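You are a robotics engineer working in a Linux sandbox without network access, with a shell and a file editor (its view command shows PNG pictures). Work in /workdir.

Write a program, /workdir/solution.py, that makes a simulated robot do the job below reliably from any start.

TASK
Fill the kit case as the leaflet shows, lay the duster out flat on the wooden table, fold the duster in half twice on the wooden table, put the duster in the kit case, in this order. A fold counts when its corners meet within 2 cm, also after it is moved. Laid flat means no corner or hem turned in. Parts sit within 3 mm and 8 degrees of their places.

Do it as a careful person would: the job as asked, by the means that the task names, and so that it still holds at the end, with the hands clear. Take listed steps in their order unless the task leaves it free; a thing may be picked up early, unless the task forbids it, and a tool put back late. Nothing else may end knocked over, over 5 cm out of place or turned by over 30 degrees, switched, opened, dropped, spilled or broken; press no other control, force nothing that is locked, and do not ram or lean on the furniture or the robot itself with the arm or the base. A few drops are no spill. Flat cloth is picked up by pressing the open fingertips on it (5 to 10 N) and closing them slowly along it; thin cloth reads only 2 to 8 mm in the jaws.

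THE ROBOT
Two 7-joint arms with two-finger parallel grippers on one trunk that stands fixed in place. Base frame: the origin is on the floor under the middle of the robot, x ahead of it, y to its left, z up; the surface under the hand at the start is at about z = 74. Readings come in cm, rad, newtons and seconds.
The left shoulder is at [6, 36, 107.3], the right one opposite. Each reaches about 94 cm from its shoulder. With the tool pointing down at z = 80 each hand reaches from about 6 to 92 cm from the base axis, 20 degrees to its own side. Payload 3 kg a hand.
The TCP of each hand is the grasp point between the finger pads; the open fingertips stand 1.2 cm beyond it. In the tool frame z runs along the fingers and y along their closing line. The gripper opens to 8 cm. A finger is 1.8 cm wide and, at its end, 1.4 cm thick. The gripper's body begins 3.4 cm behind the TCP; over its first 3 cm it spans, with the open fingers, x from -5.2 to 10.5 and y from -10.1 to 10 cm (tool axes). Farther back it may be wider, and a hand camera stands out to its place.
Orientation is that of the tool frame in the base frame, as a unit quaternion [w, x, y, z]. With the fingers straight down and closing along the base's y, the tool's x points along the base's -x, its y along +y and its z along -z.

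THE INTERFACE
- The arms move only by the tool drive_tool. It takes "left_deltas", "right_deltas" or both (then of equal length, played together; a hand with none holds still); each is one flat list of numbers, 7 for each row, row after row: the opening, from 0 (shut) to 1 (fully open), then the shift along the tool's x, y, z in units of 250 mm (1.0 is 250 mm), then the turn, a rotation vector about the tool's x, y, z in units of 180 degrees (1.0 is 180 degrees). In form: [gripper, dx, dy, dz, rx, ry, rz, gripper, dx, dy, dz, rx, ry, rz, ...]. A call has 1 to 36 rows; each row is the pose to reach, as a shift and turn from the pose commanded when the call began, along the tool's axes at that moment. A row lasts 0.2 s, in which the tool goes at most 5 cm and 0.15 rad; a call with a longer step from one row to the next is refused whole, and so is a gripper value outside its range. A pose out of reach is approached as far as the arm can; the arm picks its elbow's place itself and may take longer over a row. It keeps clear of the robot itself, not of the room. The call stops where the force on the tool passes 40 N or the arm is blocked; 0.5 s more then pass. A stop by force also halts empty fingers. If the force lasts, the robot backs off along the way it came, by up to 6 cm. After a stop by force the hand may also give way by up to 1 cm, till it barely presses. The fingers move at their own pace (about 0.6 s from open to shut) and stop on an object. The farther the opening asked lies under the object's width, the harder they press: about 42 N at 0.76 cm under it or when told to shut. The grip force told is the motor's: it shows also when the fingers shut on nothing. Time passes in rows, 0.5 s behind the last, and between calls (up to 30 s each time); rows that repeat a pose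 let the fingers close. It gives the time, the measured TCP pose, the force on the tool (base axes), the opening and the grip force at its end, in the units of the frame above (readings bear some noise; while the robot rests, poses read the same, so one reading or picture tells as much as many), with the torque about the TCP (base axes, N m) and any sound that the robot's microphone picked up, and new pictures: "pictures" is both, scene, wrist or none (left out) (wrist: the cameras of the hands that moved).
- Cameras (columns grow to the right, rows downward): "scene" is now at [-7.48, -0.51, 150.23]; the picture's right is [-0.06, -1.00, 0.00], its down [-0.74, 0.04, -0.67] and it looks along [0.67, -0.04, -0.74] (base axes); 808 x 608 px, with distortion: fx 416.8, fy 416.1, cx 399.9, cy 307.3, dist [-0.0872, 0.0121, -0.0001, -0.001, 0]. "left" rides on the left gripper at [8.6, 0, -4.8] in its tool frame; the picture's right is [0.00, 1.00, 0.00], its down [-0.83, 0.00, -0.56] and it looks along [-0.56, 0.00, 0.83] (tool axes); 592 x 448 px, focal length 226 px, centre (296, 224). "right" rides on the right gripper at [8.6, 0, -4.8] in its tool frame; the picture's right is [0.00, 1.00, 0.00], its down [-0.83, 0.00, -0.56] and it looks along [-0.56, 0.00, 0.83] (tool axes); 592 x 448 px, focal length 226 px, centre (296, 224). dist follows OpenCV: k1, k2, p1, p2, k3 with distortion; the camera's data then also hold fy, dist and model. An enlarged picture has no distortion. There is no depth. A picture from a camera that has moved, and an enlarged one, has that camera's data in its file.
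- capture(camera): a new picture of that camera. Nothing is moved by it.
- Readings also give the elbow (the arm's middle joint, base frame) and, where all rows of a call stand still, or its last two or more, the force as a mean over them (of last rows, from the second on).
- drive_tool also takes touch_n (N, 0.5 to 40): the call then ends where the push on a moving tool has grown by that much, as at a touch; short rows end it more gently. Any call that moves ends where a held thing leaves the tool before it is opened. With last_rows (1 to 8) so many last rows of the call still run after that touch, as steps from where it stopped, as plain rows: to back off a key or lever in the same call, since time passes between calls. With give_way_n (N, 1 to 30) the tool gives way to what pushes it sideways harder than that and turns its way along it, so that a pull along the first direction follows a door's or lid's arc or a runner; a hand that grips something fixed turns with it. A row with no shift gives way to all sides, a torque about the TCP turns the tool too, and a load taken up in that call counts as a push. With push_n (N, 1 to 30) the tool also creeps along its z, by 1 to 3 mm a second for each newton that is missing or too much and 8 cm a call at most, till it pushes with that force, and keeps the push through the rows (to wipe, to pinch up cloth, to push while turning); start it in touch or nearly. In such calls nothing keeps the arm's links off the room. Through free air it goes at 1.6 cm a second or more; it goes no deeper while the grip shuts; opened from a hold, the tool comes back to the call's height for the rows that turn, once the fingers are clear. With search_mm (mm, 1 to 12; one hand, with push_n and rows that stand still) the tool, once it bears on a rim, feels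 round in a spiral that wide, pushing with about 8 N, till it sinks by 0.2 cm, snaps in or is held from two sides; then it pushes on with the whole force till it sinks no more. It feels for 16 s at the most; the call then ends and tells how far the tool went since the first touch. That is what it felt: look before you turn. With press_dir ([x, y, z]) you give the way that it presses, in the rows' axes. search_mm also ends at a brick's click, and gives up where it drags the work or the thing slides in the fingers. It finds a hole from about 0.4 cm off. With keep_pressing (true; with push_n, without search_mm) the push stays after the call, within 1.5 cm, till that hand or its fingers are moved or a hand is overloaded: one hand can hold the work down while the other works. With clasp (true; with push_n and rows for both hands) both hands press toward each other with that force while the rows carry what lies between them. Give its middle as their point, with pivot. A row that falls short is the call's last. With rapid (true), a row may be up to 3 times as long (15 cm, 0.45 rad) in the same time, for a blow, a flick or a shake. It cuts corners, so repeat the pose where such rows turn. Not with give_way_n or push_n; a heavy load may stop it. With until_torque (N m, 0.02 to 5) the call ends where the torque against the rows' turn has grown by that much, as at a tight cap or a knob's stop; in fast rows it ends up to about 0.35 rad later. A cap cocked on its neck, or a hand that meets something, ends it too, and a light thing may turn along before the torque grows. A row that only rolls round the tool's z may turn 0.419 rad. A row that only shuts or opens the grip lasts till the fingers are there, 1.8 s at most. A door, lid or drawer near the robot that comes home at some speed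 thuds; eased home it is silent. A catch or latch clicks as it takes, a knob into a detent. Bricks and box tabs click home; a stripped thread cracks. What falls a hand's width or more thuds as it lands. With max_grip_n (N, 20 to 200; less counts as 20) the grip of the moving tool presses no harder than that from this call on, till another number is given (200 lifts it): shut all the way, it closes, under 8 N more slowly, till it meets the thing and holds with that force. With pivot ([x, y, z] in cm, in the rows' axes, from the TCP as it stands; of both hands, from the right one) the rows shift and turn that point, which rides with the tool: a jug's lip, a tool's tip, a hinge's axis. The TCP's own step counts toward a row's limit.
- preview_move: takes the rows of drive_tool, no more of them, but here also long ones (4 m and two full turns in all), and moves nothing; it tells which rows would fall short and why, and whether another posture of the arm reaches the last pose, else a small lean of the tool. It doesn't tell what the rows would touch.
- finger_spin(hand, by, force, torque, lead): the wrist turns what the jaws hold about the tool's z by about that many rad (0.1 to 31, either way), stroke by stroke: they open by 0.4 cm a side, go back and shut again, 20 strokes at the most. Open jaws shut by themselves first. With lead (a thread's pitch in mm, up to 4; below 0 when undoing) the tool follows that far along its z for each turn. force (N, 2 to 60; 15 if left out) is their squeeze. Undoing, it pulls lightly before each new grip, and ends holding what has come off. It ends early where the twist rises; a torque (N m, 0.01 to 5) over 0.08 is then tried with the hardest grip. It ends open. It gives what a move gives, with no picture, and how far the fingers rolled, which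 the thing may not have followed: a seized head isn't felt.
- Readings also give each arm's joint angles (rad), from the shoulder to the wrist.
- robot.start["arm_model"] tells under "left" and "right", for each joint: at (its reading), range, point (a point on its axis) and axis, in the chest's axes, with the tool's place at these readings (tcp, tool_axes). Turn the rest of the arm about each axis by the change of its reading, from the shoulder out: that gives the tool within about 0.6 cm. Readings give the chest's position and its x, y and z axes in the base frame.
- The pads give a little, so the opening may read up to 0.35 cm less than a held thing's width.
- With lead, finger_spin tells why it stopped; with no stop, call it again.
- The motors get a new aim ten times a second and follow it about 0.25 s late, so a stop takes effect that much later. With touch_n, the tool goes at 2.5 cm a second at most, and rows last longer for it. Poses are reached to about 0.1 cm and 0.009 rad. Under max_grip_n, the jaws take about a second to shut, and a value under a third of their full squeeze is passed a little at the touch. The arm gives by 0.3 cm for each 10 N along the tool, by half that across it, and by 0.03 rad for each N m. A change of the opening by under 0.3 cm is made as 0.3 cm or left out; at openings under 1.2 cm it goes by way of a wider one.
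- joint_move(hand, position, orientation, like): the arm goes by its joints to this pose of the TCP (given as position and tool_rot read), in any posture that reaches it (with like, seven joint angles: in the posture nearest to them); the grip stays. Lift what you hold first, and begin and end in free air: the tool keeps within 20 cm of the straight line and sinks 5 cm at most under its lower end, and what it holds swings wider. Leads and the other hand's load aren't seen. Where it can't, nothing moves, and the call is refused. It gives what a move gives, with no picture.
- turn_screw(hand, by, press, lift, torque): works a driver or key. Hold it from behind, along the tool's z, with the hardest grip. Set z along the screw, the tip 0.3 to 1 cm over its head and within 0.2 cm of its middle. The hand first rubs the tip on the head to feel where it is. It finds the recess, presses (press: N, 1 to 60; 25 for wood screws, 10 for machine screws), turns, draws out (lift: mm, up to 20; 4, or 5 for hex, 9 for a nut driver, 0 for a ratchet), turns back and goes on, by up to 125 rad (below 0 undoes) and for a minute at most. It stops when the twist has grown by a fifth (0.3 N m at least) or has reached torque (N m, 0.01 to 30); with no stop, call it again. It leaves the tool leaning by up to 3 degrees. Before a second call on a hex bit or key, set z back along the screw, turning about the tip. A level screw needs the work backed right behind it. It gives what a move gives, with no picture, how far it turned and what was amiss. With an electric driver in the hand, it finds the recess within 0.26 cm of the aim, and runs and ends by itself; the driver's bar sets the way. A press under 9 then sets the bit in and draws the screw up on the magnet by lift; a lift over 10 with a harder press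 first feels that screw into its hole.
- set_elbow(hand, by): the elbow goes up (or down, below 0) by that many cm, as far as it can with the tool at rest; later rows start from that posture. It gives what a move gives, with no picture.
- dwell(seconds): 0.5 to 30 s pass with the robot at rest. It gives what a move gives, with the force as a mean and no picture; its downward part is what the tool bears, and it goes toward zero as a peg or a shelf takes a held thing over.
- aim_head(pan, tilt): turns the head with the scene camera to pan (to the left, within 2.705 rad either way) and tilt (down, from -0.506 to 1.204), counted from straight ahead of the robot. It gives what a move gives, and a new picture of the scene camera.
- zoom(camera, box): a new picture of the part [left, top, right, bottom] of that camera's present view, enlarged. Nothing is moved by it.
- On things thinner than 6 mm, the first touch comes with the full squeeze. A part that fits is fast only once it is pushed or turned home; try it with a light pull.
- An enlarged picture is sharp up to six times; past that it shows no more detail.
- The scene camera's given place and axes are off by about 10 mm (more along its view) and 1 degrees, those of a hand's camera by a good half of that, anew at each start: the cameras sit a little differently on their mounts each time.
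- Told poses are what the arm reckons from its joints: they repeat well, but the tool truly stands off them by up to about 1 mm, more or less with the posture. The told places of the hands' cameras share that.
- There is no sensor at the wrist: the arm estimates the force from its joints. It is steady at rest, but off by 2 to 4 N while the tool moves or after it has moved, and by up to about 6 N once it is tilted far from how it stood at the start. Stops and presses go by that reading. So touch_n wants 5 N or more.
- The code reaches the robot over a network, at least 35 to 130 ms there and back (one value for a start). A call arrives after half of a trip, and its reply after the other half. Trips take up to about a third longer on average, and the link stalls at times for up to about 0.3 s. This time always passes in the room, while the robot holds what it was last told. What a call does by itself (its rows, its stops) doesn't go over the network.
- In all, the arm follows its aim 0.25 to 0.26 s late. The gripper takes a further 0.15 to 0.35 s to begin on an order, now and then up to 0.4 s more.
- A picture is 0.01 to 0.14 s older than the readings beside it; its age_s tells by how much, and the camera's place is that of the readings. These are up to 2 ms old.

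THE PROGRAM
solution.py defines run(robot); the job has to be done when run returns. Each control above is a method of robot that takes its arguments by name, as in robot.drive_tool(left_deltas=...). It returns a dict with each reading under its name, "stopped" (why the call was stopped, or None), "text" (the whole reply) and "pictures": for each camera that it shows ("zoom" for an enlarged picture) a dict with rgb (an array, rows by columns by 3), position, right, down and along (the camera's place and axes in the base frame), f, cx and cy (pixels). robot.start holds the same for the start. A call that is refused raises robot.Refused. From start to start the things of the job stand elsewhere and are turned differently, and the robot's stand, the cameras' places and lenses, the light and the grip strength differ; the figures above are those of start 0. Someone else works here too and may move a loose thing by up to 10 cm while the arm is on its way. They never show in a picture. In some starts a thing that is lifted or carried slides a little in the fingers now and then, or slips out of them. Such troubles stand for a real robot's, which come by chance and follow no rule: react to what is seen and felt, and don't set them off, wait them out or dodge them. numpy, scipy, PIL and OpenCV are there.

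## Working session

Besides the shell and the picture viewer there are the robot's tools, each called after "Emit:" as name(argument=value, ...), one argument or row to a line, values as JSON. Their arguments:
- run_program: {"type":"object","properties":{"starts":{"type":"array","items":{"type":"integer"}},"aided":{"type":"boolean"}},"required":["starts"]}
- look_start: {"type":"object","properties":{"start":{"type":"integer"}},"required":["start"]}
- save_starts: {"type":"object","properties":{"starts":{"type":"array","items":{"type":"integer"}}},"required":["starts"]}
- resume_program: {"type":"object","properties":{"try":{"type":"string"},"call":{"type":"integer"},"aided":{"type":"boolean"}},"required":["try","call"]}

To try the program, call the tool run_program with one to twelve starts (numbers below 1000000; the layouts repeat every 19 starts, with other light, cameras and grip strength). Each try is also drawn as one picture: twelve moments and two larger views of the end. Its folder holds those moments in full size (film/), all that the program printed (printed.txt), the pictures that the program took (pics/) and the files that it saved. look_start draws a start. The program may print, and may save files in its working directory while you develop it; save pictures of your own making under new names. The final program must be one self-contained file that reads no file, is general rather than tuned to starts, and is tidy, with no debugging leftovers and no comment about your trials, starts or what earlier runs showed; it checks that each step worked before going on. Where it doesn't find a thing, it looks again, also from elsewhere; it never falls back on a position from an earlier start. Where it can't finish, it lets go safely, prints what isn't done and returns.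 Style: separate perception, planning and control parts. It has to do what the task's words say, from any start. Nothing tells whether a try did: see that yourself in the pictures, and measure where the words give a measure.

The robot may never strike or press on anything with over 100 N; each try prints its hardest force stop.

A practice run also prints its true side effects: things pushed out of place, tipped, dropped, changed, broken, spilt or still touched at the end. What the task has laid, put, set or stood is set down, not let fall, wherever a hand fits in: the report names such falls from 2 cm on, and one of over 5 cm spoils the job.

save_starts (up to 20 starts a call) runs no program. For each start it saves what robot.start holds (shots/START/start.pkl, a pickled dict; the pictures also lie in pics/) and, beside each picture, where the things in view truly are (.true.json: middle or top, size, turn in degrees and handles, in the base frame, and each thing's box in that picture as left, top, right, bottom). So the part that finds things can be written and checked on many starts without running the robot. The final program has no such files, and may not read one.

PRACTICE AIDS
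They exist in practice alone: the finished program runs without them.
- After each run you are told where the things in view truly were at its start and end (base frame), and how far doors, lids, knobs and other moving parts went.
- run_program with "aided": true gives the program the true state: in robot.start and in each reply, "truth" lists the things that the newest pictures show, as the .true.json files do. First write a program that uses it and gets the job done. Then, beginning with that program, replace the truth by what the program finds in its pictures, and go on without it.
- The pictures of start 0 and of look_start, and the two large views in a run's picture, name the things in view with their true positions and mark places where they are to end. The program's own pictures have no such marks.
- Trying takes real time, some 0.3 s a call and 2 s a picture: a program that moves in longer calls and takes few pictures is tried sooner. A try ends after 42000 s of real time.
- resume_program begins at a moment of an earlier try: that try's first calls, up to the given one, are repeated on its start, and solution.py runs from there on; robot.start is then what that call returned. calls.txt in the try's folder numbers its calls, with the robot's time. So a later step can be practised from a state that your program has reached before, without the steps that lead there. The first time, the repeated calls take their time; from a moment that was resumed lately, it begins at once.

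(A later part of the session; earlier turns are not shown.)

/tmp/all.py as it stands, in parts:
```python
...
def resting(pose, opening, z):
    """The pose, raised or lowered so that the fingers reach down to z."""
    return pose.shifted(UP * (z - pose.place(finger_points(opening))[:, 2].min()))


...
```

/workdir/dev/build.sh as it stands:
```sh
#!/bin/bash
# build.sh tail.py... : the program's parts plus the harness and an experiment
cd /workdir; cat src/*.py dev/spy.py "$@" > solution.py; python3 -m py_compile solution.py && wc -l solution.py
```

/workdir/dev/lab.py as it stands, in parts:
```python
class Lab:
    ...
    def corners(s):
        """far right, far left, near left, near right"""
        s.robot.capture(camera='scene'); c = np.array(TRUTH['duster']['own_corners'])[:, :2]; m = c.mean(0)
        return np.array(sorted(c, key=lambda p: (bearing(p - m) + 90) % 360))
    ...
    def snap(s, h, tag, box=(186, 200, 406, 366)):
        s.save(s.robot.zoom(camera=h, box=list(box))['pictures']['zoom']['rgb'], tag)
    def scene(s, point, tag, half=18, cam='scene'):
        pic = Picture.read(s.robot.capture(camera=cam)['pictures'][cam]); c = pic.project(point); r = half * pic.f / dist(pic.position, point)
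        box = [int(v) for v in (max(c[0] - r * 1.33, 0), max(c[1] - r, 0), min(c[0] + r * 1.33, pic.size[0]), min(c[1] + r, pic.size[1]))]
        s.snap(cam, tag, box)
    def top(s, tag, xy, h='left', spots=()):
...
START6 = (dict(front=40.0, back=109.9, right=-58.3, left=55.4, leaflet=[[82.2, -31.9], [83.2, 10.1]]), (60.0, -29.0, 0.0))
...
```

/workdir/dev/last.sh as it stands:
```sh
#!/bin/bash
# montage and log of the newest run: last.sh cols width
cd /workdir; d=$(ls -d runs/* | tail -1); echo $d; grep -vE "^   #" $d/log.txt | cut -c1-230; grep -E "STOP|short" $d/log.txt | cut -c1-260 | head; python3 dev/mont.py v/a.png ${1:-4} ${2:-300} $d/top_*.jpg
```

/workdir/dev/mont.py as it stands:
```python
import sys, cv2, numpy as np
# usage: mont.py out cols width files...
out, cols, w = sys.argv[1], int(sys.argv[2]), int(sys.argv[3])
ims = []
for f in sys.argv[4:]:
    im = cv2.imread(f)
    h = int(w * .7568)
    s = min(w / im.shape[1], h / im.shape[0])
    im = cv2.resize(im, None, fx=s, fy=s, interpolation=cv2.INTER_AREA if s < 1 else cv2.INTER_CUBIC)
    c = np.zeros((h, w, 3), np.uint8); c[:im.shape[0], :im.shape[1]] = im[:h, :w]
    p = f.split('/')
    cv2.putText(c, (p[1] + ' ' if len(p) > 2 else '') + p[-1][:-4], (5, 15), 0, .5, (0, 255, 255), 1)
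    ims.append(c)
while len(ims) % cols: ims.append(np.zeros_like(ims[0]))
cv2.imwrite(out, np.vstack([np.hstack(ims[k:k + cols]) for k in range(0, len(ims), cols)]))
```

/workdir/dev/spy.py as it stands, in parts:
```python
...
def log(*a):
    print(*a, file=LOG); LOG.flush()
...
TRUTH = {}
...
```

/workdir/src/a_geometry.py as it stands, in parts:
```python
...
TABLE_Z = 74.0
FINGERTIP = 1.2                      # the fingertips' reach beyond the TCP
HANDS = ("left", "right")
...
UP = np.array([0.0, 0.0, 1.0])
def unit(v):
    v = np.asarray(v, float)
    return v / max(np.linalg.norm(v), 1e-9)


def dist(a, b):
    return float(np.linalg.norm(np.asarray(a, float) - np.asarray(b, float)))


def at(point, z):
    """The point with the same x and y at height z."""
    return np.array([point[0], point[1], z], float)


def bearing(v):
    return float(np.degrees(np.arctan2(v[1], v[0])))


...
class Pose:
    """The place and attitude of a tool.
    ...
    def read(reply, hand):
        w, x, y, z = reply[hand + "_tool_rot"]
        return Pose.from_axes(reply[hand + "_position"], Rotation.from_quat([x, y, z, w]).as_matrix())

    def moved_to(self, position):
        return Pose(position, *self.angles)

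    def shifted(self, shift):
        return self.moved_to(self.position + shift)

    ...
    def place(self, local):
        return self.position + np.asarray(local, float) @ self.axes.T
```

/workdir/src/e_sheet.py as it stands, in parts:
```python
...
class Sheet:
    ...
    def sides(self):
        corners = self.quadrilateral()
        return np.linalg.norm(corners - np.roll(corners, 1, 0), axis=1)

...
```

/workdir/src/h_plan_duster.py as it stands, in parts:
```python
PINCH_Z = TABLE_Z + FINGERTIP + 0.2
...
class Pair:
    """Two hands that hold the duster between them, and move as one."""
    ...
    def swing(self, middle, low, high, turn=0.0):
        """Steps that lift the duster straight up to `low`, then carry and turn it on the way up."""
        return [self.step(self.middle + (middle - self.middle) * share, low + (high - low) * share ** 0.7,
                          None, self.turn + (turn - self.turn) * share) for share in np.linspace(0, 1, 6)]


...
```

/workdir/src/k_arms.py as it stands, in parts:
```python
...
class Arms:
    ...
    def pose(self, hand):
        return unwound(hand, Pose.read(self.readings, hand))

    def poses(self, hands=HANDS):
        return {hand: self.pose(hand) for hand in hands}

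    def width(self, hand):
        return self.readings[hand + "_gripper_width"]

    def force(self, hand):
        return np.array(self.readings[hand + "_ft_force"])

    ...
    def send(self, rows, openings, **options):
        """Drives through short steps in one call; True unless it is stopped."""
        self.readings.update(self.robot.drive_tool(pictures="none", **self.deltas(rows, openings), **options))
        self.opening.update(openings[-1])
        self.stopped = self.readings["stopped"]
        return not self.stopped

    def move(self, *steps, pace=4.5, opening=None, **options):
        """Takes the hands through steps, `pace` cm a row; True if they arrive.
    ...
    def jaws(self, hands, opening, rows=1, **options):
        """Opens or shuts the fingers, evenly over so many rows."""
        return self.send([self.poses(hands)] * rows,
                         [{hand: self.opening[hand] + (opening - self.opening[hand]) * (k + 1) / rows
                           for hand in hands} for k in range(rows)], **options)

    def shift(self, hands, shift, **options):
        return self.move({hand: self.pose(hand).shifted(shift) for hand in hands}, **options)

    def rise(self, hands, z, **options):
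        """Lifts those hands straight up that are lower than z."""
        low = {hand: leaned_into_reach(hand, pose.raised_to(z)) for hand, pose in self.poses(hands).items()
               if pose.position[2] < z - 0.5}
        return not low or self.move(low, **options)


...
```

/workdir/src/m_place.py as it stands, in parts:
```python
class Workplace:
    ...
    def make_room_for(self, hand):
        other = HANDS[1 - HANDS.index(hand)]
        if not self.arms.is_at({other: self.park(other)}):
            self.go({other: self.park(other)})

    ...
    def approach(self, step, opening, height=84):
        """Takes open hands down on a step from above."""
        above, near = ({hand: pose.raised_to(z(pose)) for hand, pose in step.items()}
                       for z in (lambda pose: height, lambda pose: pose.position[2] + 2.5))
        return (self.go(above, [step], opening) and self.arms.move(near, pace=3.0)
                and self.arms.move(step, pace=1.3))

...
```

View /workdir/v/a.png

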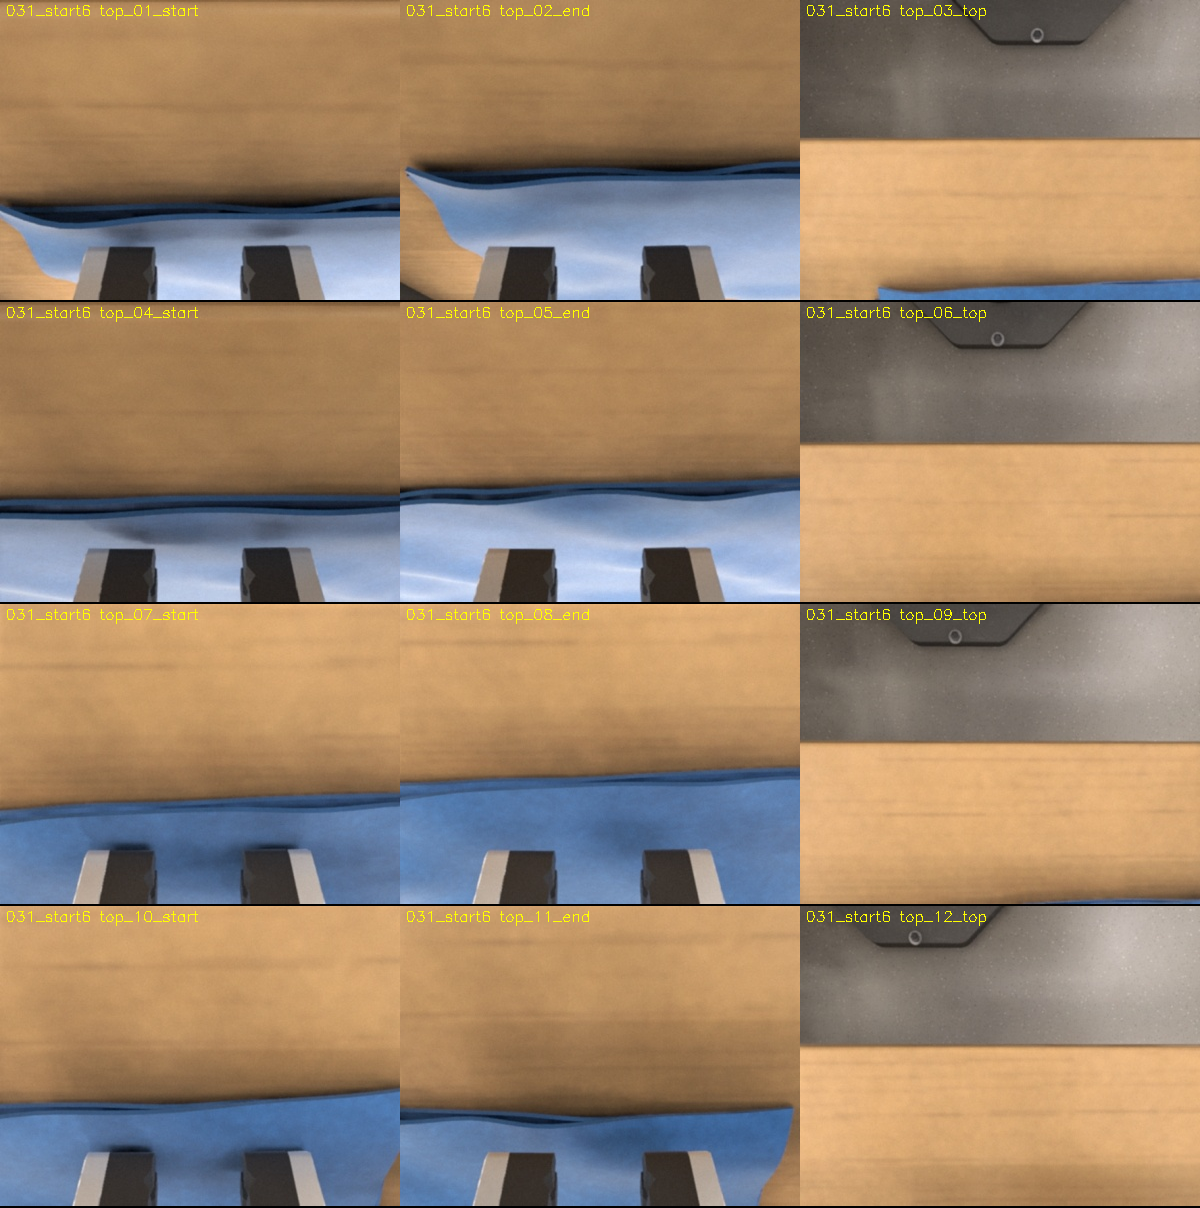

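```bash
cd /workdir; for r in 025 026 027 029; do echo == $r; grep -E -B1 "push_n|GRIP|TOP" runs/${r}_start6/log.txt | cut -c1-260; done; cat dev/c4.py
```

```text
== 025
   #10 t=314.8 r4  r [47.09 -4.49 76.05] a=[  0 -20   0] F=[ 0  0 -1] w=6.46 e=-9 
   #12 t=319.2 r9 {'push_n': 7, 'max_grip_n': 30, 'press_dir': [0.3389043918344484, 0.0003440653724207602, 0.9408207559436295]} r [47.04 -4.47 75.71] a=[  0 -20   0] F=[-1  2  6] w=0.54 e=-9 
   #14 t=320.4 r3  r [47.1  -4.57 79.44] a=[  0 -20   0] F=[-1  1 -1] w=0.54 e=-9 
GRIP 75.71 0.54
--
   #28 t=337.5 r5  r [46.69 12.52 76.12] a=[  0 -20   0] F=[-2 -1  2] w=6.53 e=-8 
   #30 t=341.0 r9 {'push_n': 7, 'max_grip_n': 30, 'press_dir': [0.34260801077858927, 0.00034782539165339007, 0.93947838185231]} r [46.7  12.57 75.7 ] a=[  0 -20   0] F=[1 2 7] w=1.22 e=-8 
   #32 t=342.2 r3  r [46.68 12.52 79.38] a=[  0 -20   0] F=[-2  0  1] w=1.22 e=-8 
GRIP 75.7 1.22
--
   #39 t=355.5 r12  l [ 51.81   4.13 105.99] a=[ 0 25  0] F=[ 0  0 -2] w=7.94 e=3 | r [ 40.06 -34.97 108.05] a=[0 0 0] F=[0 0 2] w=7.97 e=1 
TOP end [[44.0, 16.5, 74.1], [43.9, 16.4, 74.2], [44.0, -12.4, 74.1], [45.5, -14.0, 74.1]] [ 0.1 28.9 30.5 28.8 30.4  2.2] 76.1
== 026
   #4 t=312.9 r2  l [46.44  3.84 76.08] a=[  0 -20   0] F=[-1  0  3] w=7.94 e=3 | r [60.09  3.72 76.53] a=[-180  -15    0] F=[-2  0  0] w=8.0 e=-1 
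   #6 t=327.5 r10 {'push_n': 9, 'max_grip_n': 200} l [46.68  3.68 75.74] a=[  0 -20   0] F=[-1  0  9] w=0.38 e=2 | r [59.81  3.8  75.58] a=[-180  -15    0] F=[-1  0  9] w=0.64 e=-2 
GRIP [0.38, 0.64]
--
   #20 t=348.0 r16  l [ 52.98   2.86 106.03] a=[ 0 25  0] F=[-1  0 -1] w=8.0 e=0 | r [ 40.01 -35.05 107.81] a=[0 0 0] F=[0 1 0] w=7.97 e=-5 
TOP fold2 [[46.0, 9.2, 74.1], [47.9, 10.8, 74.2], [47.2, 10.9, 74.6], [45.5, 9.1, 74.2]] [2.5 2.1 0.5 0.7 2.9 2.5] 77.4
== 027
   #5 t=313.8 r1  l [46.76  3.74 76.91] a=[  1 -20   0] F=[-1 -1  0] w=7.94 e=3 
   #7 t=322.5 r10 {'push_n': 7, 'max_grip_n': 200} r [59.8   3.77 75.58] a=[-180  -15    0] F=[-2  1  8] w=0.64 e=-2 
--
   #10 t=325.0 r1  l [46.79  3.69 76.15] a=[  0 -20   0] F=[0 0 1] w=7.94 e=2 
   #11 t=333.8 r10 {'push_n': 9, 'max_grip_n': 200} l [47.07  3.73 75.71] a=[  1 -20   0] F=[-1  1  9] w=0.64 e=2 
GRIP [0.64, 0.35]
--
   #25 t=353.4 r16  l [ 52.95   3.   106.09] a=[ 0 25  0] F=[-1 -1  0] w=8.0 e=1 | r [ 39.97 -35.04 107.96] a=[0 0 0] F=[0 1 0] w=8.0 e=-5 
TOP fold2 [[47.8, 7.9, 74.1], [50.1, 9.4, 74.2], [48.5, 9.0, 74.6], [47.8, 8.2, 74.3]] [2.7 1.3 0.3 1.6 2.6 1.1] 76.8
== 029
   #6 t=315.8 r5  l [45.86  3.72 76.17] a=[  0 -20   0] F=[0 0 3] w=7.94 e=3 | r [60.02  3.72 76.59] a=[180 -15   0] F=[-1  0  0] w=8.0 e=-6 
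   #8 t=331.2 r10 {'push_n': 9, 'max_grip_n': 200} l [46.25  3.67 75.64] a=[  0 -21  -1] F=[ 0 -1  7] w=0.38 e=3 | r [59.74  3.81 75.56] a=[-180  -14    0] F=[-2 -2 10] w=0.51 e=-6 
GRIP [0.38, 0.51]
--
   #22 t=350.4 r16  l [ 53.02   3.07 106.06] a=[ 0 25  0] F=[-1 -1  0] w=8.0 e=-3 | r [ 40.02 -35.18 107.97] a=[0 0 0] F=[-2  0  2] w=8.0 e=1 
TOP fold2 [[47.2, 10.7, 74.2], [48.4, 11.0, 74.1], [47.2, 11.1, 74.5], [46.9, 10.7, 74.3]] [1.2 0.4 0.3 1.2 1.5 0.5] 75.7
SETUP = START6
def edge_pose(site, yaw, pitch, z, opening=6.5):
    """the fingertips' lowest edge at site, height z above the table"""
    p = Pose((0, 0, 0), yaw, pitch); e = p.place([-0.9 * np.sign(pitch), 0, FINGERTIP])
    return p.moved_to(at(site, TABLE_Z + z) - e)
def down(pose): return (pose.axes.T @ -UP).tolist()
def press(arms, poses, openings, push):
    rows = [{'right': p} for p in poses]
    return arms.send(rows, [{'right': o} for o in openings], push_n=push, max_grip_n=30, press_dir=down(poses[0]))
def close(lab, arms, o, push=7):
    p = arms.pose('right'); sh = (1, 1, 1, .8, .6, .4, .2, 0, 0)
    if not press(arms, [p.shifted(p.axes[:, 1] * .03 * (k % 2)) for k in range(9)], [o * s for s in sh], push): arms.jaws(['right'], 0.0)
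    z = arms.pose('right').position[2]
    lab.snap('right', 'shut'); arms.shift(['right'], UP * 4, pace=1.5); log('GRIP', z, arms.width('right')); lab.snap('right', 'up', (146, 130, 446, 355))
    arms.shift(['right'], UP * -3.7, pace=1.5); arms.jaws(['right'], o, 3); arms.rise(['right'], 80)
def experiment(lab, arms):
    o, X = 6.5, 45.3
    lab.place.make_room_for('right')
    E = lambda x, y, z: {'right': edge_pose((X + x, y), 0, -20, z)}
    y = -4.5
    lab.place.approach(E(-1.0, y, 0.5), o); lab.snap('right', 'u0')
    arms.move(E(-1.0, y, -0.1), E(0.5, y, -0.1), pace=0.4); log('F', arms.force('right')); lab.snap('right', 'u1')
    arms.move(E(0.5, y, 0.7), E(1.3, y, 0.7), pace=0.6); lab.snap('right', 'u2')
    close(lab, arms, o)
    y = 12.5
    lab.place.approach(E(0.8, y, 0.9), o); lab.snap('right', 's0')
    arms.move(E(0.8, y, 0.25), E(2.3, y, 0.25), pace=0.4); log('F', arms.force('right')); lab.snap('right', 's1')
    arms.move(E(2.3, y, 1.2), E(0.9, y, 1.2), E(0.9, y, 0.7), pace=0.8); lab.snap('right', 's2')
    close(lab, arms, o)
    lab.top('end', (54, 4))
```

```bash
cd /workdir && python3 dev/mont.py v/a.png 4 400 runs/026_start6/top_*.jpg runs/025_start6/top_*.jpg
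```

```text
(no output)
```

View /workdir/v/a.png

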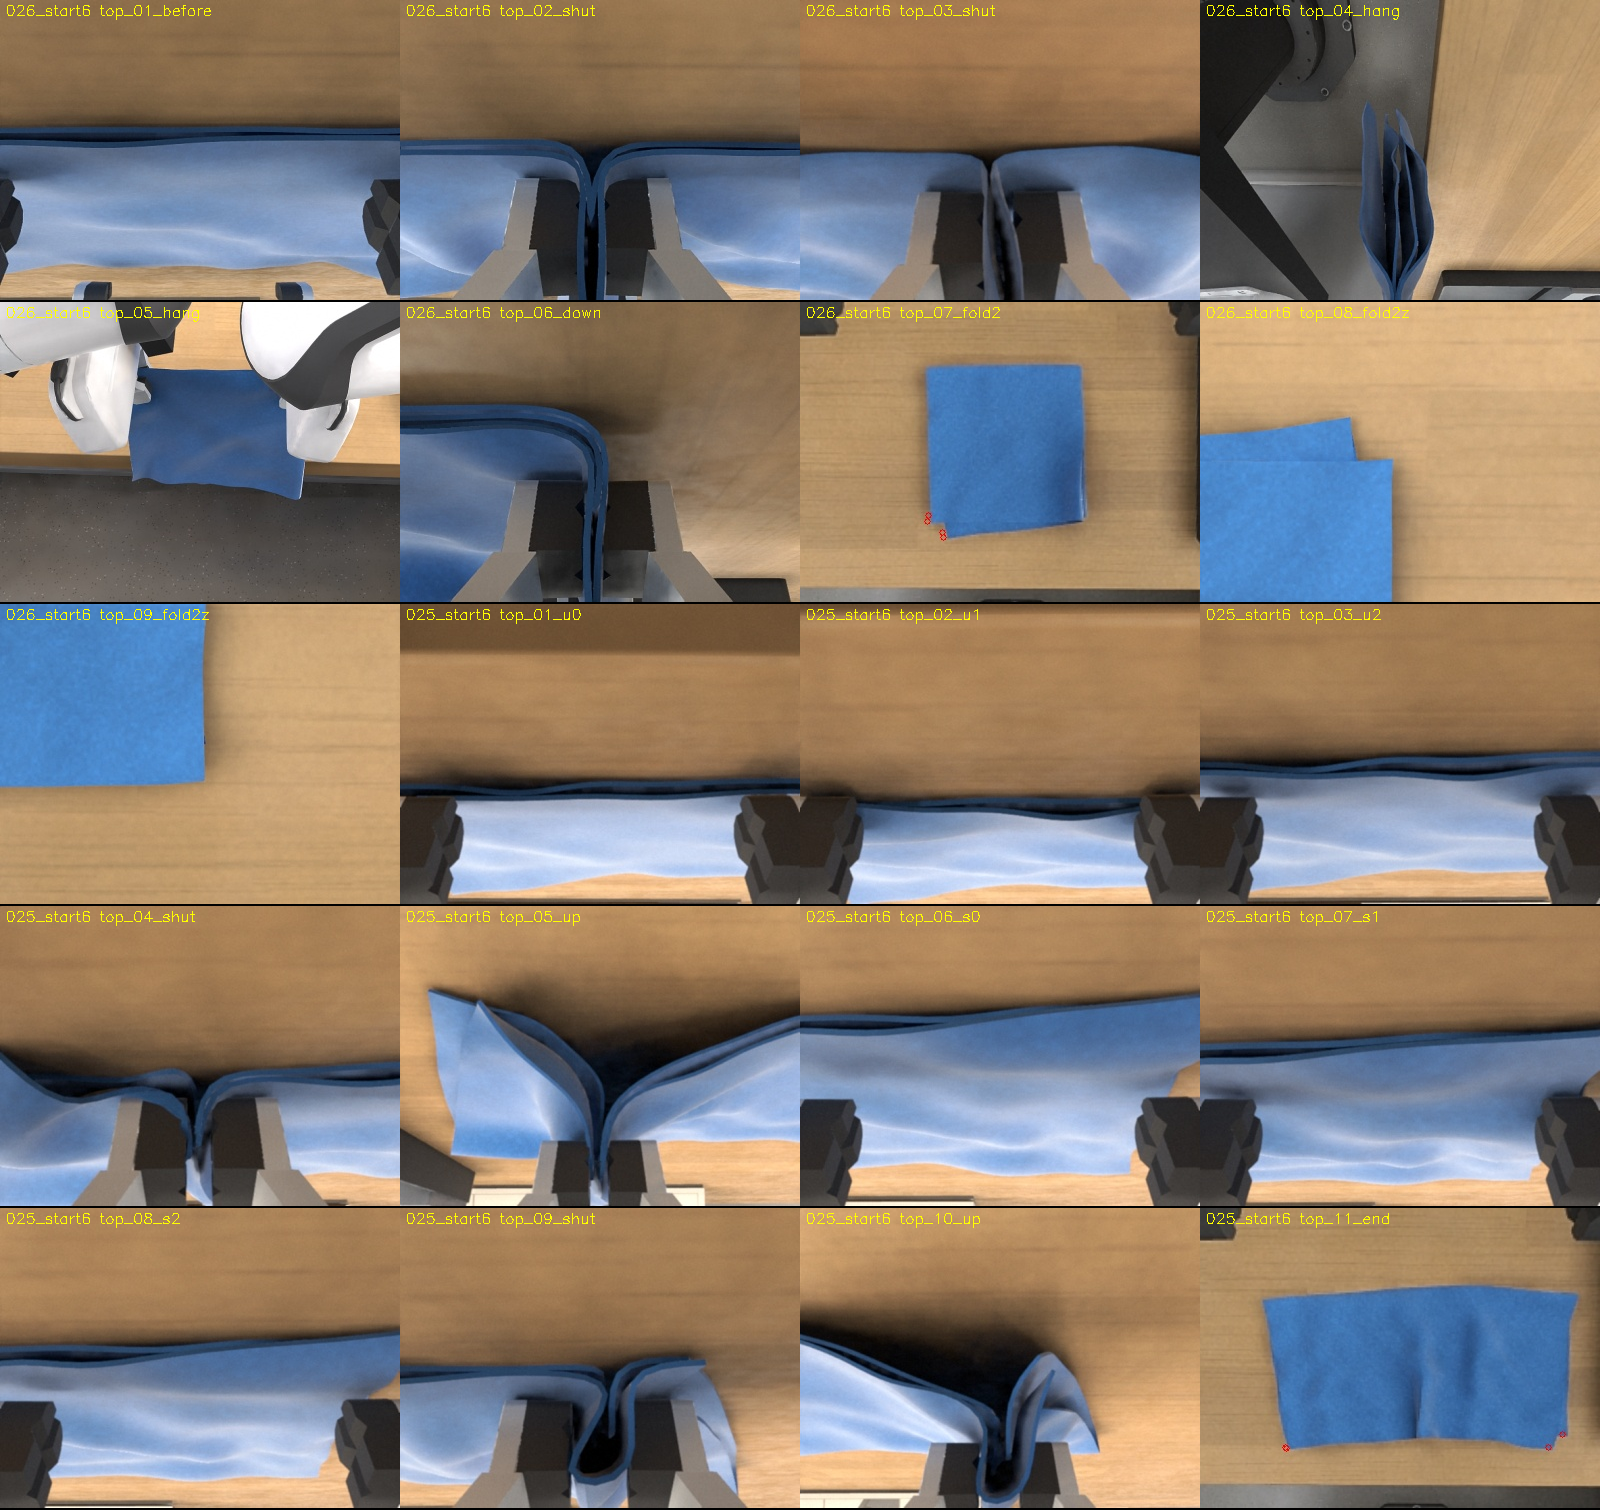

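```bash
cd /workdir && cat > dev/c10.py <<'EOF'
SETUP = START6
def experiment(lab, arms):
    X = 45.1
    lab.place.make_room_for('right')
    for y, o1, o2, push in ((-8, 5.0, 3.2, 5), (3.7, 6.5, 4.7, 5), (15.5, 4.0, 2.2, 5)):
        P = lambda o, z: {'right': Pose((X + 1.3 + o1 - o / 2, y, z), 90)}
        lab.place.approach(P(o1, 75.9), o1, 80)
        os_ = [o1, o1, o1] + list(np.linspace(o1, o2, 7)[1:]) + [o2] * 3
        rows = [{'right': P(o, 75.9)['right'].shifted([0, .03 * (k % 2), 0])} for k, o in enumerate(os_)]
        arms.send(rows, [{'right': o} for o in os_], push_n=push); log('F', arms.force('right'), arms.pose('right').position, arms.width('right'))
        lab.snap('right', 'shut', (166, 170, 426, 365))
        arms.shift(['right'], UP * 3, pace=1.0); lab.snap('right', 'up', (166, 130, 426, 325))
        arms.move({'right': Pose((X + 1.5, y, 78.5), 0, -10)}); lab.snap('right', 'side', (176, 130, 416, 310))
    lab.top('end', (54, 4))
EOF
dev/build.sh dev/lab.py dev/c10.py
```

```text
1582 solution.py
```

Emit:
resume_program(
  try="022_start6",
  call=176,
  aided=true,
)

```text
start 6: the program ran to its end; ended at 352 s after 38 calls; force stops 0; side effects: none; picture: runs/032_start6/film.png
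truly, at the start (base frame, cm): contact fluid bottle middle [81.4, -53.9, 78.3], turned -150.0 degrees; swab tube middle [53.0, -52.8, 78.3], turned 63.0 degrees; polish tin middle [65.0, -51.5, 76.8], turned -90.0 degrees; dust brush middle [59.9, -44.9, 77.8], turned -106.0 degrees; cleaning cartridge middle [81.2, -42.0, 77.3], turned 61.0 degrees; duster middle [69.0, 32.7, 76.3], its own corners [[65.5, 28.8, 74.4], [56.9, 30.0, 74.6], [72.0, 30.8, 79.5], [80.8, 29.2, 74.1]], 22% lying open; wooden table top [75.0, -1.5, 74.0], turned 90.0 degrees; kit case top [55.7, -29.0, 74.4], turned 90.0 degrees; kit case middle [60.0, -29.0, 76.0], turned -90.0 degrees; leaflet middle [92.5, -11.2, 87.3], turned -92.0 degrees
truly, at the end (base frame, cm): contact fluid bottle middle [81.4, -53.9, 78.3], turned -150.0 degrees; swab tube middle [53.0, -52.8, 78.3], turned 63.0 degrees; polish tin middle [65.0, -51.5, 76.8], turned -90.0 degrees; dust brush middle [59.9, -44.9, 77.8], turned -106.0 degrees; cleaning cartridge middle [81.2, -42.0, 77.3], turned 61.0 degrees; duster middle [54.1, 4.1, 74.2], its own corners [[46.2, 20.2, 74.1], [45.6, 20.1, 74.1], [46.2, -12.6, 74.2], [46.8, -13.0, 74.1]], 51% lying open; wooden table top [75.0, -1.5, 74.0], turned 90.0 degrees; kit case top [55.7, -29.0, 74.4], turned 90.0 degrees; kit case middle [60.0, -29.0, 76.0], turned -90.0 degrees
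```

```bash
cd /workdir && dev/last.sh 3 400
```

```text
runs/032_start6
F [-2.4 -0.7  5.3] [49.81 -8.   75.45] 3.07
F [-2.7 -0.5  5.9] [50.6   3.82 75.46] 4.61
F [-1.3 -1.2  3.8] [49.28 15.54 75.47] 2.08
TOP end [[46.2, 20.2, 74.1], [45.6, 20.1, 74.1], [46.2, -12.6, 74.2], [46.8, -13.0, 74.1]] [ 0.6 32.8 33.2 32.7 33.1  0.7] 75.2
```

View /workdir/v/a.png

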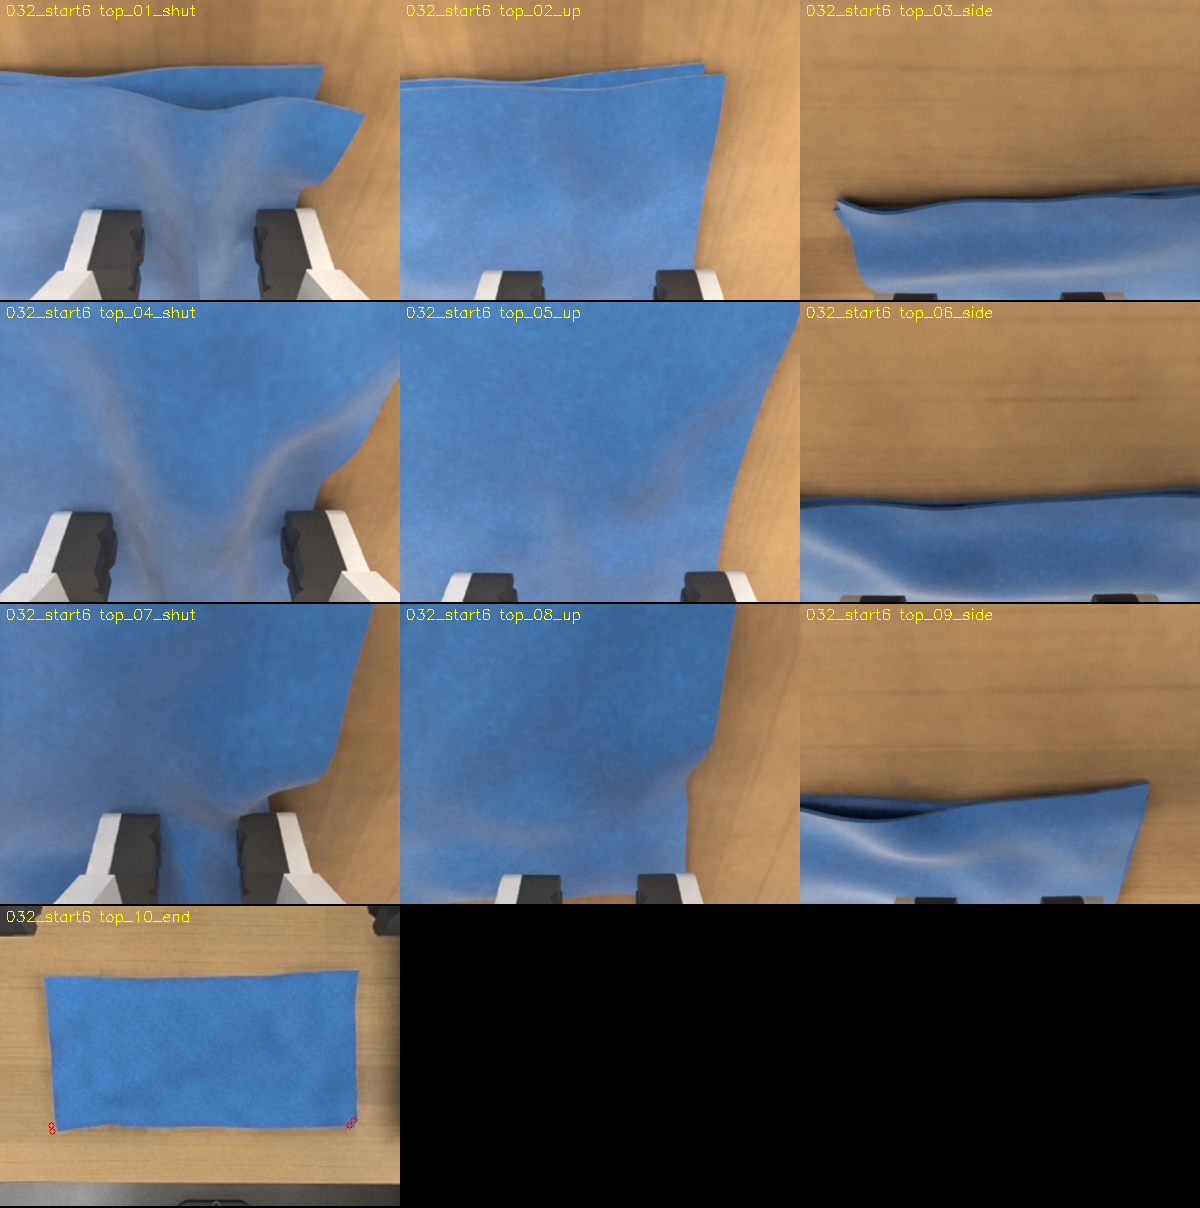

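```bash
cd /workdir; cat > dev/c11.py <<'EOF'
SETUP = START6
def edge_pose(site, yaw, pitch, z):
    p = Pose((0, 0, 0), yaw, pitch); e = p.place([-0.9 * np.sign(pitch), 0, FINGERTIP])
    return p.moved_to(at(site, TABLE_Z + z) - e)
def spans(lab):
    lab.robot.capture(camera='scene'); c = np.array(TRUTH['duster']['own_corners'])
    return np.array([dist(c[0], c[3]), dist(c[1], c[2])])
def trial(lab, arms, pitch, push, shares, grip, inside=0.8, o=8.0):
    E = lambda z: {'right': edge_pose((45.1 + inside, 3.7), 0, pitch, z)}
    lab.place.approach(E(0.6), o, 78); before = spans(lab)
    def press(openings, push, grip):
        p = arms.pose('right'); rows = [{'right': p.shifted(p.axes[:, 1] * .03 * (k % 2))} for k in range(len(openings))]
        return arms.send(rows, [{'right': w} for w in openings], push_n=push, max_grip_n=grip, press_dir=(p.axes.T @ -UP).tolist())
    t = arms.readings['time']; press([o] * 4 + [o * s for s in shares], push, grip); t = arms.readings['time'] - t
    log('TRIAL', pitch, push, len(shares), grip, 'time', round(t, 1), 'width', arms.width('right'), 'z', arms.pose('right').place([.9, 0, 1.2])[2].round(2), 'gather bottom/top', before - spans(lab), before); lab.snap('right', f'p{pitch}_{push}_{len(shares)}')
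    press([1, 2, 3, 4, 5, 6, 7, 8, 8], 6, 30); arms.shift(['right'], UP * 2)
def experiment(lab, arms):
    lab.place.make_room_for('right')
    slow, fast = (.85, .7, .55, .4, .2, 0, 0), (0, 0, 0, 0)
    trial(lab, arms, -20, 9, fast, 200)
    trial(lab, arms, -20, 16, slow, 30)
    trial(lab, arms, -20, 9, slow, 30)
    trial(lab, arms, -8, 16, slow, 30)
    trial(lab, arms, -20, 16, fast, 30)
    trial(lab, arms, -20, 9, slow, 30, inside=0.1)
    lab.top('end', (54, 4))
EOF
dev/build.sh dev/lab.py dev/c11.py
```

```text
1594 solution.py
```

Emit:
resume_program(
  try="022_start6",
  call=176,
  aided=true,
)

```text
start 6: the program ran to its end; ended at 387 s after 69 calls; force stops 0; side effects: none; picture: runs/033_start6/film.png
truly, at the start (base frame, cm): contact fluid bottle middle [81.4, -53.9, 78.3], turned -150.0 degrees; swab tube middle [53.0, -52.8, 78.3], turned 63.0 degrees; polish tin middle [65.0, -51.5, 76.8], turned -90.0 degrees; dust brush middle [59.9, -44.9, 77.8], turned -106.0 degrees; cleaning cartridge middle [81.2, -42.0, 77.3], turned 61.0 degrees; duster middle [69.0, 32.7, 76.3], its own corners [[65.5, 28.8, 74.4], [56.9, 30.0, 74.6], [72.0, 30.8, 79.5], [80.8, 29.2, 74.1]], 22% lying open; wooden table top [75.0, -1.5, 74.0], turned 90.0 degrees; kit case top [55.7, -29.0, 74.4], turned 90.0 degrees; kit case middle [60.0, -29.0, 76.0], turned -90.0 degrees; leaflet middle [92.5, -11.2, 87.3], turned -92.0 degrees
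truly, at the end (base frame, cm): contact fluid bottle middle [81.4, -53.9, 78.3], turned -150.0 degrees; swab tube middle [53.0, -52.8, 78.3], turned 63.0 degrees; polish tin middle [65.0, -51.5, 76.8], turned -90.0 degrees; dust brush middle [59.9, -44.9, 77.8], turned -106.0 degrees; cleaning cartridge middle [81.2, -42.0, 77.3], turned 61.0 degrees; duster middle [52.3, 3.6, 74.2], its own corners [[44.7, 19.7, 74.1], [44.2, 20.0, 74.1], [44.1, -12.7, 74.1], [44.9, -13.2, 74.1]], 51% lying open; wooden table top [75.0, -1.5, 74.0], turned 90.0 degrees; kit case top [55.7, -29.0, 74.4], turned 90.0 degrees; kit case middle [60.0, -29.0, 76.0], turned -90.0 degrees
```

```bash
cd /workdir && dev/last.sh 4 400
```

```text
runs/033_start6
TRIAL -20 9 4 200 time 5.3 width 0.42 z 74.27 gather bottom/top [8.4 8.8] [33.5 33.5]
TRIAL -20 16 7 30 time 4.8 width 0.42 z 74.25 gather bottom/top [7.9 8.2] [33.  32.8]
TRIAL -20 9 7 30 time 4.5 width 0.42 z 74.26 gather bottom/top [7.7 7.9] [32.9 32.8]
TRIAL -8 16 7 30 time 4.7 width 0.42 z 74.25 gather bottom/top [7.8 8.3] [32.9 32.8]
TRIAL -20 16 4 30 time 4.4 width 0.42 z 74.23 gather bottom/top [7.8 8. ] [32.8 32.7]
TRIAL -20 9 7 30 time 7.0 width 0.38 z 74.24 gather bottom/top [7.7 7.9] [32.9 32.8]
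TOP end [[44.7, 19.7, 74.1], [44.2, 20.0, 74.1], [44.1, -12.7, 74.1], [44.9, -13.2, 74.1]] [ 0.6 32.4 32.9 32.7 33.2  0.9] 75.5
```

View /workdir/v/a.png

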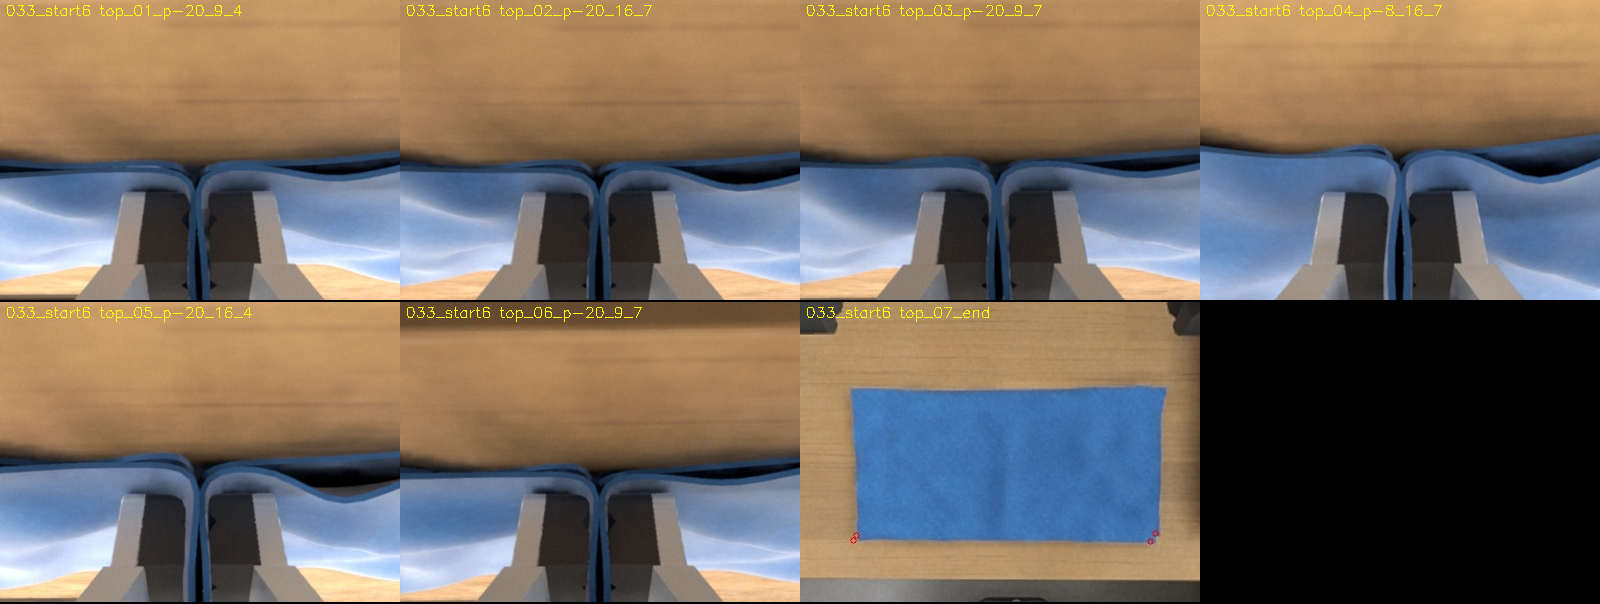

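```bash
cd /workdir; grep HANG runs/026_start6/log.txt runs/027_start6/log.txt; cat > dev/c12.py <<'EOF'
SETUP = START6
def edge_pose(site, yaw, pitch, z):
    p = Pose((0, 0, 0), yaw, pitch); e = p.place([-0.9 * np.sign(pitch), 0, FINGERTIP])
    return p.moved_to(at(site, TABLE_Z + z) - e)
def spans(lab):
    lab.robot.capture(camera='scene'); c = np.array(TRUTH['duster']['own_corners'])
    return np.array([dist(c[0], c[3]), dist(c[1], c[2])])
def press(arms, hands, openings, push, grip):
    P = arms.poses(hands); rows = [{h: p.shifted(p.axes[:, 1] * .03 * (k % 2)) for h, p in P.items()} for k in range(len(openings))]
    return arms.send(rows, [{h: w for h in hands} for w in openings], push_n=push, max_grip_n=grip, press_dir=(P[hands[0]].axes.T @ -UP).tolist())
def fold2(lab, arms, crease, hem, inside, push, o=8.0, pitch=-18):
    u = unit(crease - hem); way = bearing(u); F = lab.place.table.front
    assert lab.place.approach({'left': edge_pose(hem + u * inside, way, pitch, .6), 'right': edge_pose(crease - u * 0.7, way + 180, pitch, .6)}, o)
    before = spans(lab)
    press(arms, HANDS, [o] * 4 + [o * s for s in (.85, .7, .55, .4, .2, 0, 0)], push, 30); lab.snap('left', 'shut'); lab.snap('right', 'shut'); log('GRIP', [arms.width(h) for h in HANDS], before - spans(lab))
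    pair = Pair(arms.poses()); z = PINCH_Z + 16.6 - o / 2; y = 3; X = F + 15
    step = lambda x, h: pair.step(np.array([x, y]), h)
    log('MOVE', arms.move(*pair.swing(np.array([F - 2.5, y]), z + 2, z + 2.5), pace=2.2))
    lab.snap('left', 'hang'); lab.scene(np.array([F - 2.5, y, 82]), 'hang', 14); log('HANG', TRUTH['duster']['own_corners'], [arms.width(h) for h in HANDS])
    log('MOVE', arms.move(step(F - 2.5, z - 2), step(F + 6, z - 2.5), {h: resting(p, 3.0, TABLE_Z + .8) for h, p in step(X + 8.3 - o / 2 + .6, 76).items()}, pace=1.8))
    lab.snap('left', 'down'); log('DOWN', TRUTH['duster']['own_corners'])
    arms.jaws(HANDS, 3.0); arms.shift(HANDS, np.array([5.5, 0, .2]), pace=1.0); arms.rise(HANDS, 82)
    sheet = lab.top('fold2', (X, y), spots=[(X - 8, y + 8), (X + 8, y + 8)]); log('SIDES', sheet.sides(), 'call', lab.robot.n)
def experiment(lab, arms):
    fold2(lab, arms, np.array([61.3, 3.7]), np.array([45.1, 3.7]), 0.8, 10)
EOF
dev/build.sh dev/lab.py dev/c12.py
```

```text
runs/026_start6/log.txt:HANG [[38.6, 9.1, 73.8], [38.1, 10.8, 75.7], [36.1, 11.3, 75.5], [37.5, 9.4, 73.6]]
runs/027_start6/log.txt:HANG [[38.9, 9.8, 75.2], [38.5, 10.7, 77.3], [37.1, 10.5, 75.6], [37.5, 9.8, 75.2]]
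1593 solution.py
```

Emit:
resume_program(
  try="022_start6",
  call=176,
  aided=true,
)

```text
start 6: the program ran to its end; ended at 343 s after 24 calls; force stops 0; side effects: none; picture: runs/034_start6/film.png
truly, at the start (base frame, cm): contact fluid bottle middle [81.4, -53.9, 78.3], turned -150.0 degrees; swab tube middle [53.0, -52.8, 78.3], turned 63.0 degrees; polish tin middle [65.0, -51.5, 76.8], turned -90.0 degrees; dust brush middle [59.9, -44.9, 77.8], turned -106.0 degrees; cleaning cartridge middle [81.2, -42.0, 77.3], turned 61.0 degrees; duster middle [69.0, 32.7, 76.3], its own corners [[65.5, 28.8, 74.4], [56.9, 30.0, 74.6], [72.0, 30.8, 79.5], [80.8, 29.2, 74.1]], 22% lying open; wooden table top [75.0, -1.5, 74.0], turned 90.0 degrees; kit case top [55.7, -29.0, 74.4], turned 90.0 degrees; kit case middle [60.0, -29.0, 76.0], turned -90.0 degrees; leaflet middle [92.5, -11.2, 87.3], turned -92.0 degrees
truly, at the end (base frame, cm): contact fluid bottle middle [81.4, -53.9, 78.3], turned -150.0 degrees; swab tube middle [53.0, -52.8, 78.3], turned 63.0 degrees; polish tin middle [65.0, -51.5, 76.8], turned -90.0 degrees; dust brush middle [59.9, -44.9, 77.8], turned -106.0 degrees; cleaning cartridge middle [81.2, -42.0, 77.3], turned 61.0 degrees; duster middle [54.6, 2.9, 74.4], its own corners [[45.6, 9.3, 74.1], [47.5, 10.9, 74.3], [46.8, 11.1, 74.5], [45.1, 9.5, 74.2]], 26% lying open; wooden table top [75.0, -1.5, 74.0], turned 90.0 degrees; kit case top [55.7, -29.0, 74.4], turned 90.0 degrees; kit case middle [60.0, -29.0, 76.0], turned -90.0 degrees
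```

```bash
cd /workdir && dev/last.sh 4 400; grep -B1 push_n $(ls -d runs/* | tail -1)/log.txt
```

```text
runs/034_start6
GRIP [0.38, 0.42] [5.39 6.99]
MOVE True
HANG [[38.9, 8.9, 73.7], [38.2, 10.7, 75.6], [36.4, 11.3, 75.4], [37.4, 9.2, 73.5]] [0.38, 0.42]
MOVE True
DOWN [[45.4, 9.2, 74.1], [47.3, 10.8, 74.3], [46.5, 11.2, 74.5], [44.9, 9.3, 74.2]]
TOP fold2 [[45.6, 9.3, 74.1], [47.5, 10.9, 74.3], [46.8, 11.1, 74.5], [45.1, 9.5, 74.2]] [2.5 2.2 0.5 0.7 2.8 2.3] 77.3
SIDES [17.19 16.82 18.62 16.95] call 24
   #4 t=313.0 r2  l [46.4   3.71 76.04] a=[  0 -18   0] F=[-1  0  2] w=7.94 e=2 | r [60.08  3.77 76.08] a=[-180  -18    0] F=[-2  0  1] w=8.0 e=-1 
   #6 t=317.9 r11 {'push_n': 10, 'max_grip_n': 30, 'press_dir': [0.3081094912252294, 0.0016631983384008905, 0.9513494495653095]} l [46.4   3.66 75.71] a=[  0 -18   0] F=[ 0 -1  9] w=0.38 e=2 | r [60.24  3.86 75.6 ] a=[-180  -18    0] F=[-4 -1 11] w=0.42 e=-1 
```

View /workdir/v/a.png

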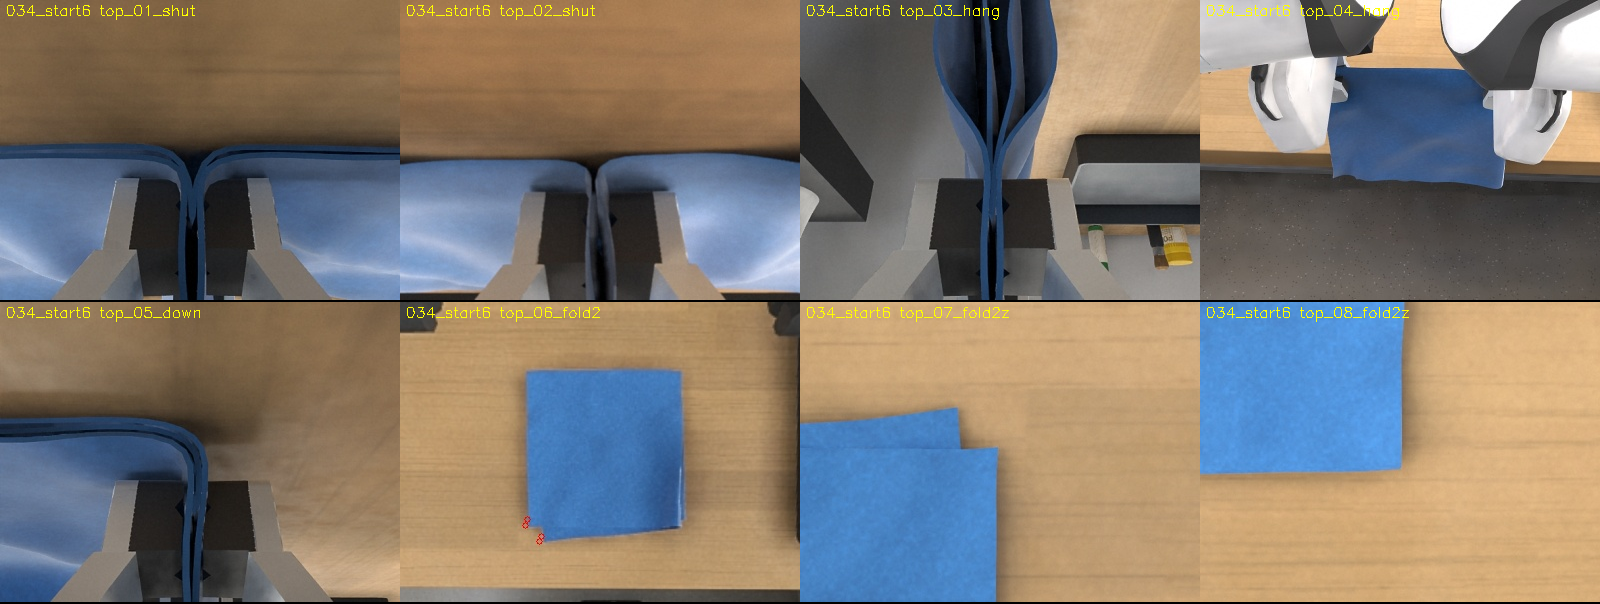

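```bash
cd /workdir; python3 - <<'EOF'
s=open('/workdir/dev/c12.py').read()
s=s.replace("""    press(arms, HANDS, [o] * 4 + [o * s for s in (.85, .7, .55, .4, .2, 0, 0)], push, 30); lab.snap('left', 'shut'); lab.snap('right', 'shut'); log('GRIP', [arms.width(h) for h in HANDS], before - spans(lab))
""","""    arms.shift(['right'], UP)
    press(arms, ['left'], [o] * 4 + [o * s for s in (.85, .7, .55, .4, .2, 0, 0)], push, 30); lab.snap('left', 'shut', (246, 240, 346, 400)); lab.snap('right', 'open'); log('GRIP', [arms.width(h) for h in HANDS], before - spans(lab))
    arms.shift(['right'], -UP)
    press(arms, ['right'], [o] * 4 + [o * s for s in (.85, .7, .55, .4, .2, 0, 0)], push, 30); lab.snap('left', 'shut'); lab.snap('right', 'shut'); log('GRIP', [arms.width(h) for h in HANDS], before - spans(lab))
""")
open('/workdir/dev/c12.py','w').write(s)
EOF
dev/build.sh dev/lab.py dev/c12.py
```

```text
1596 solution.py
```

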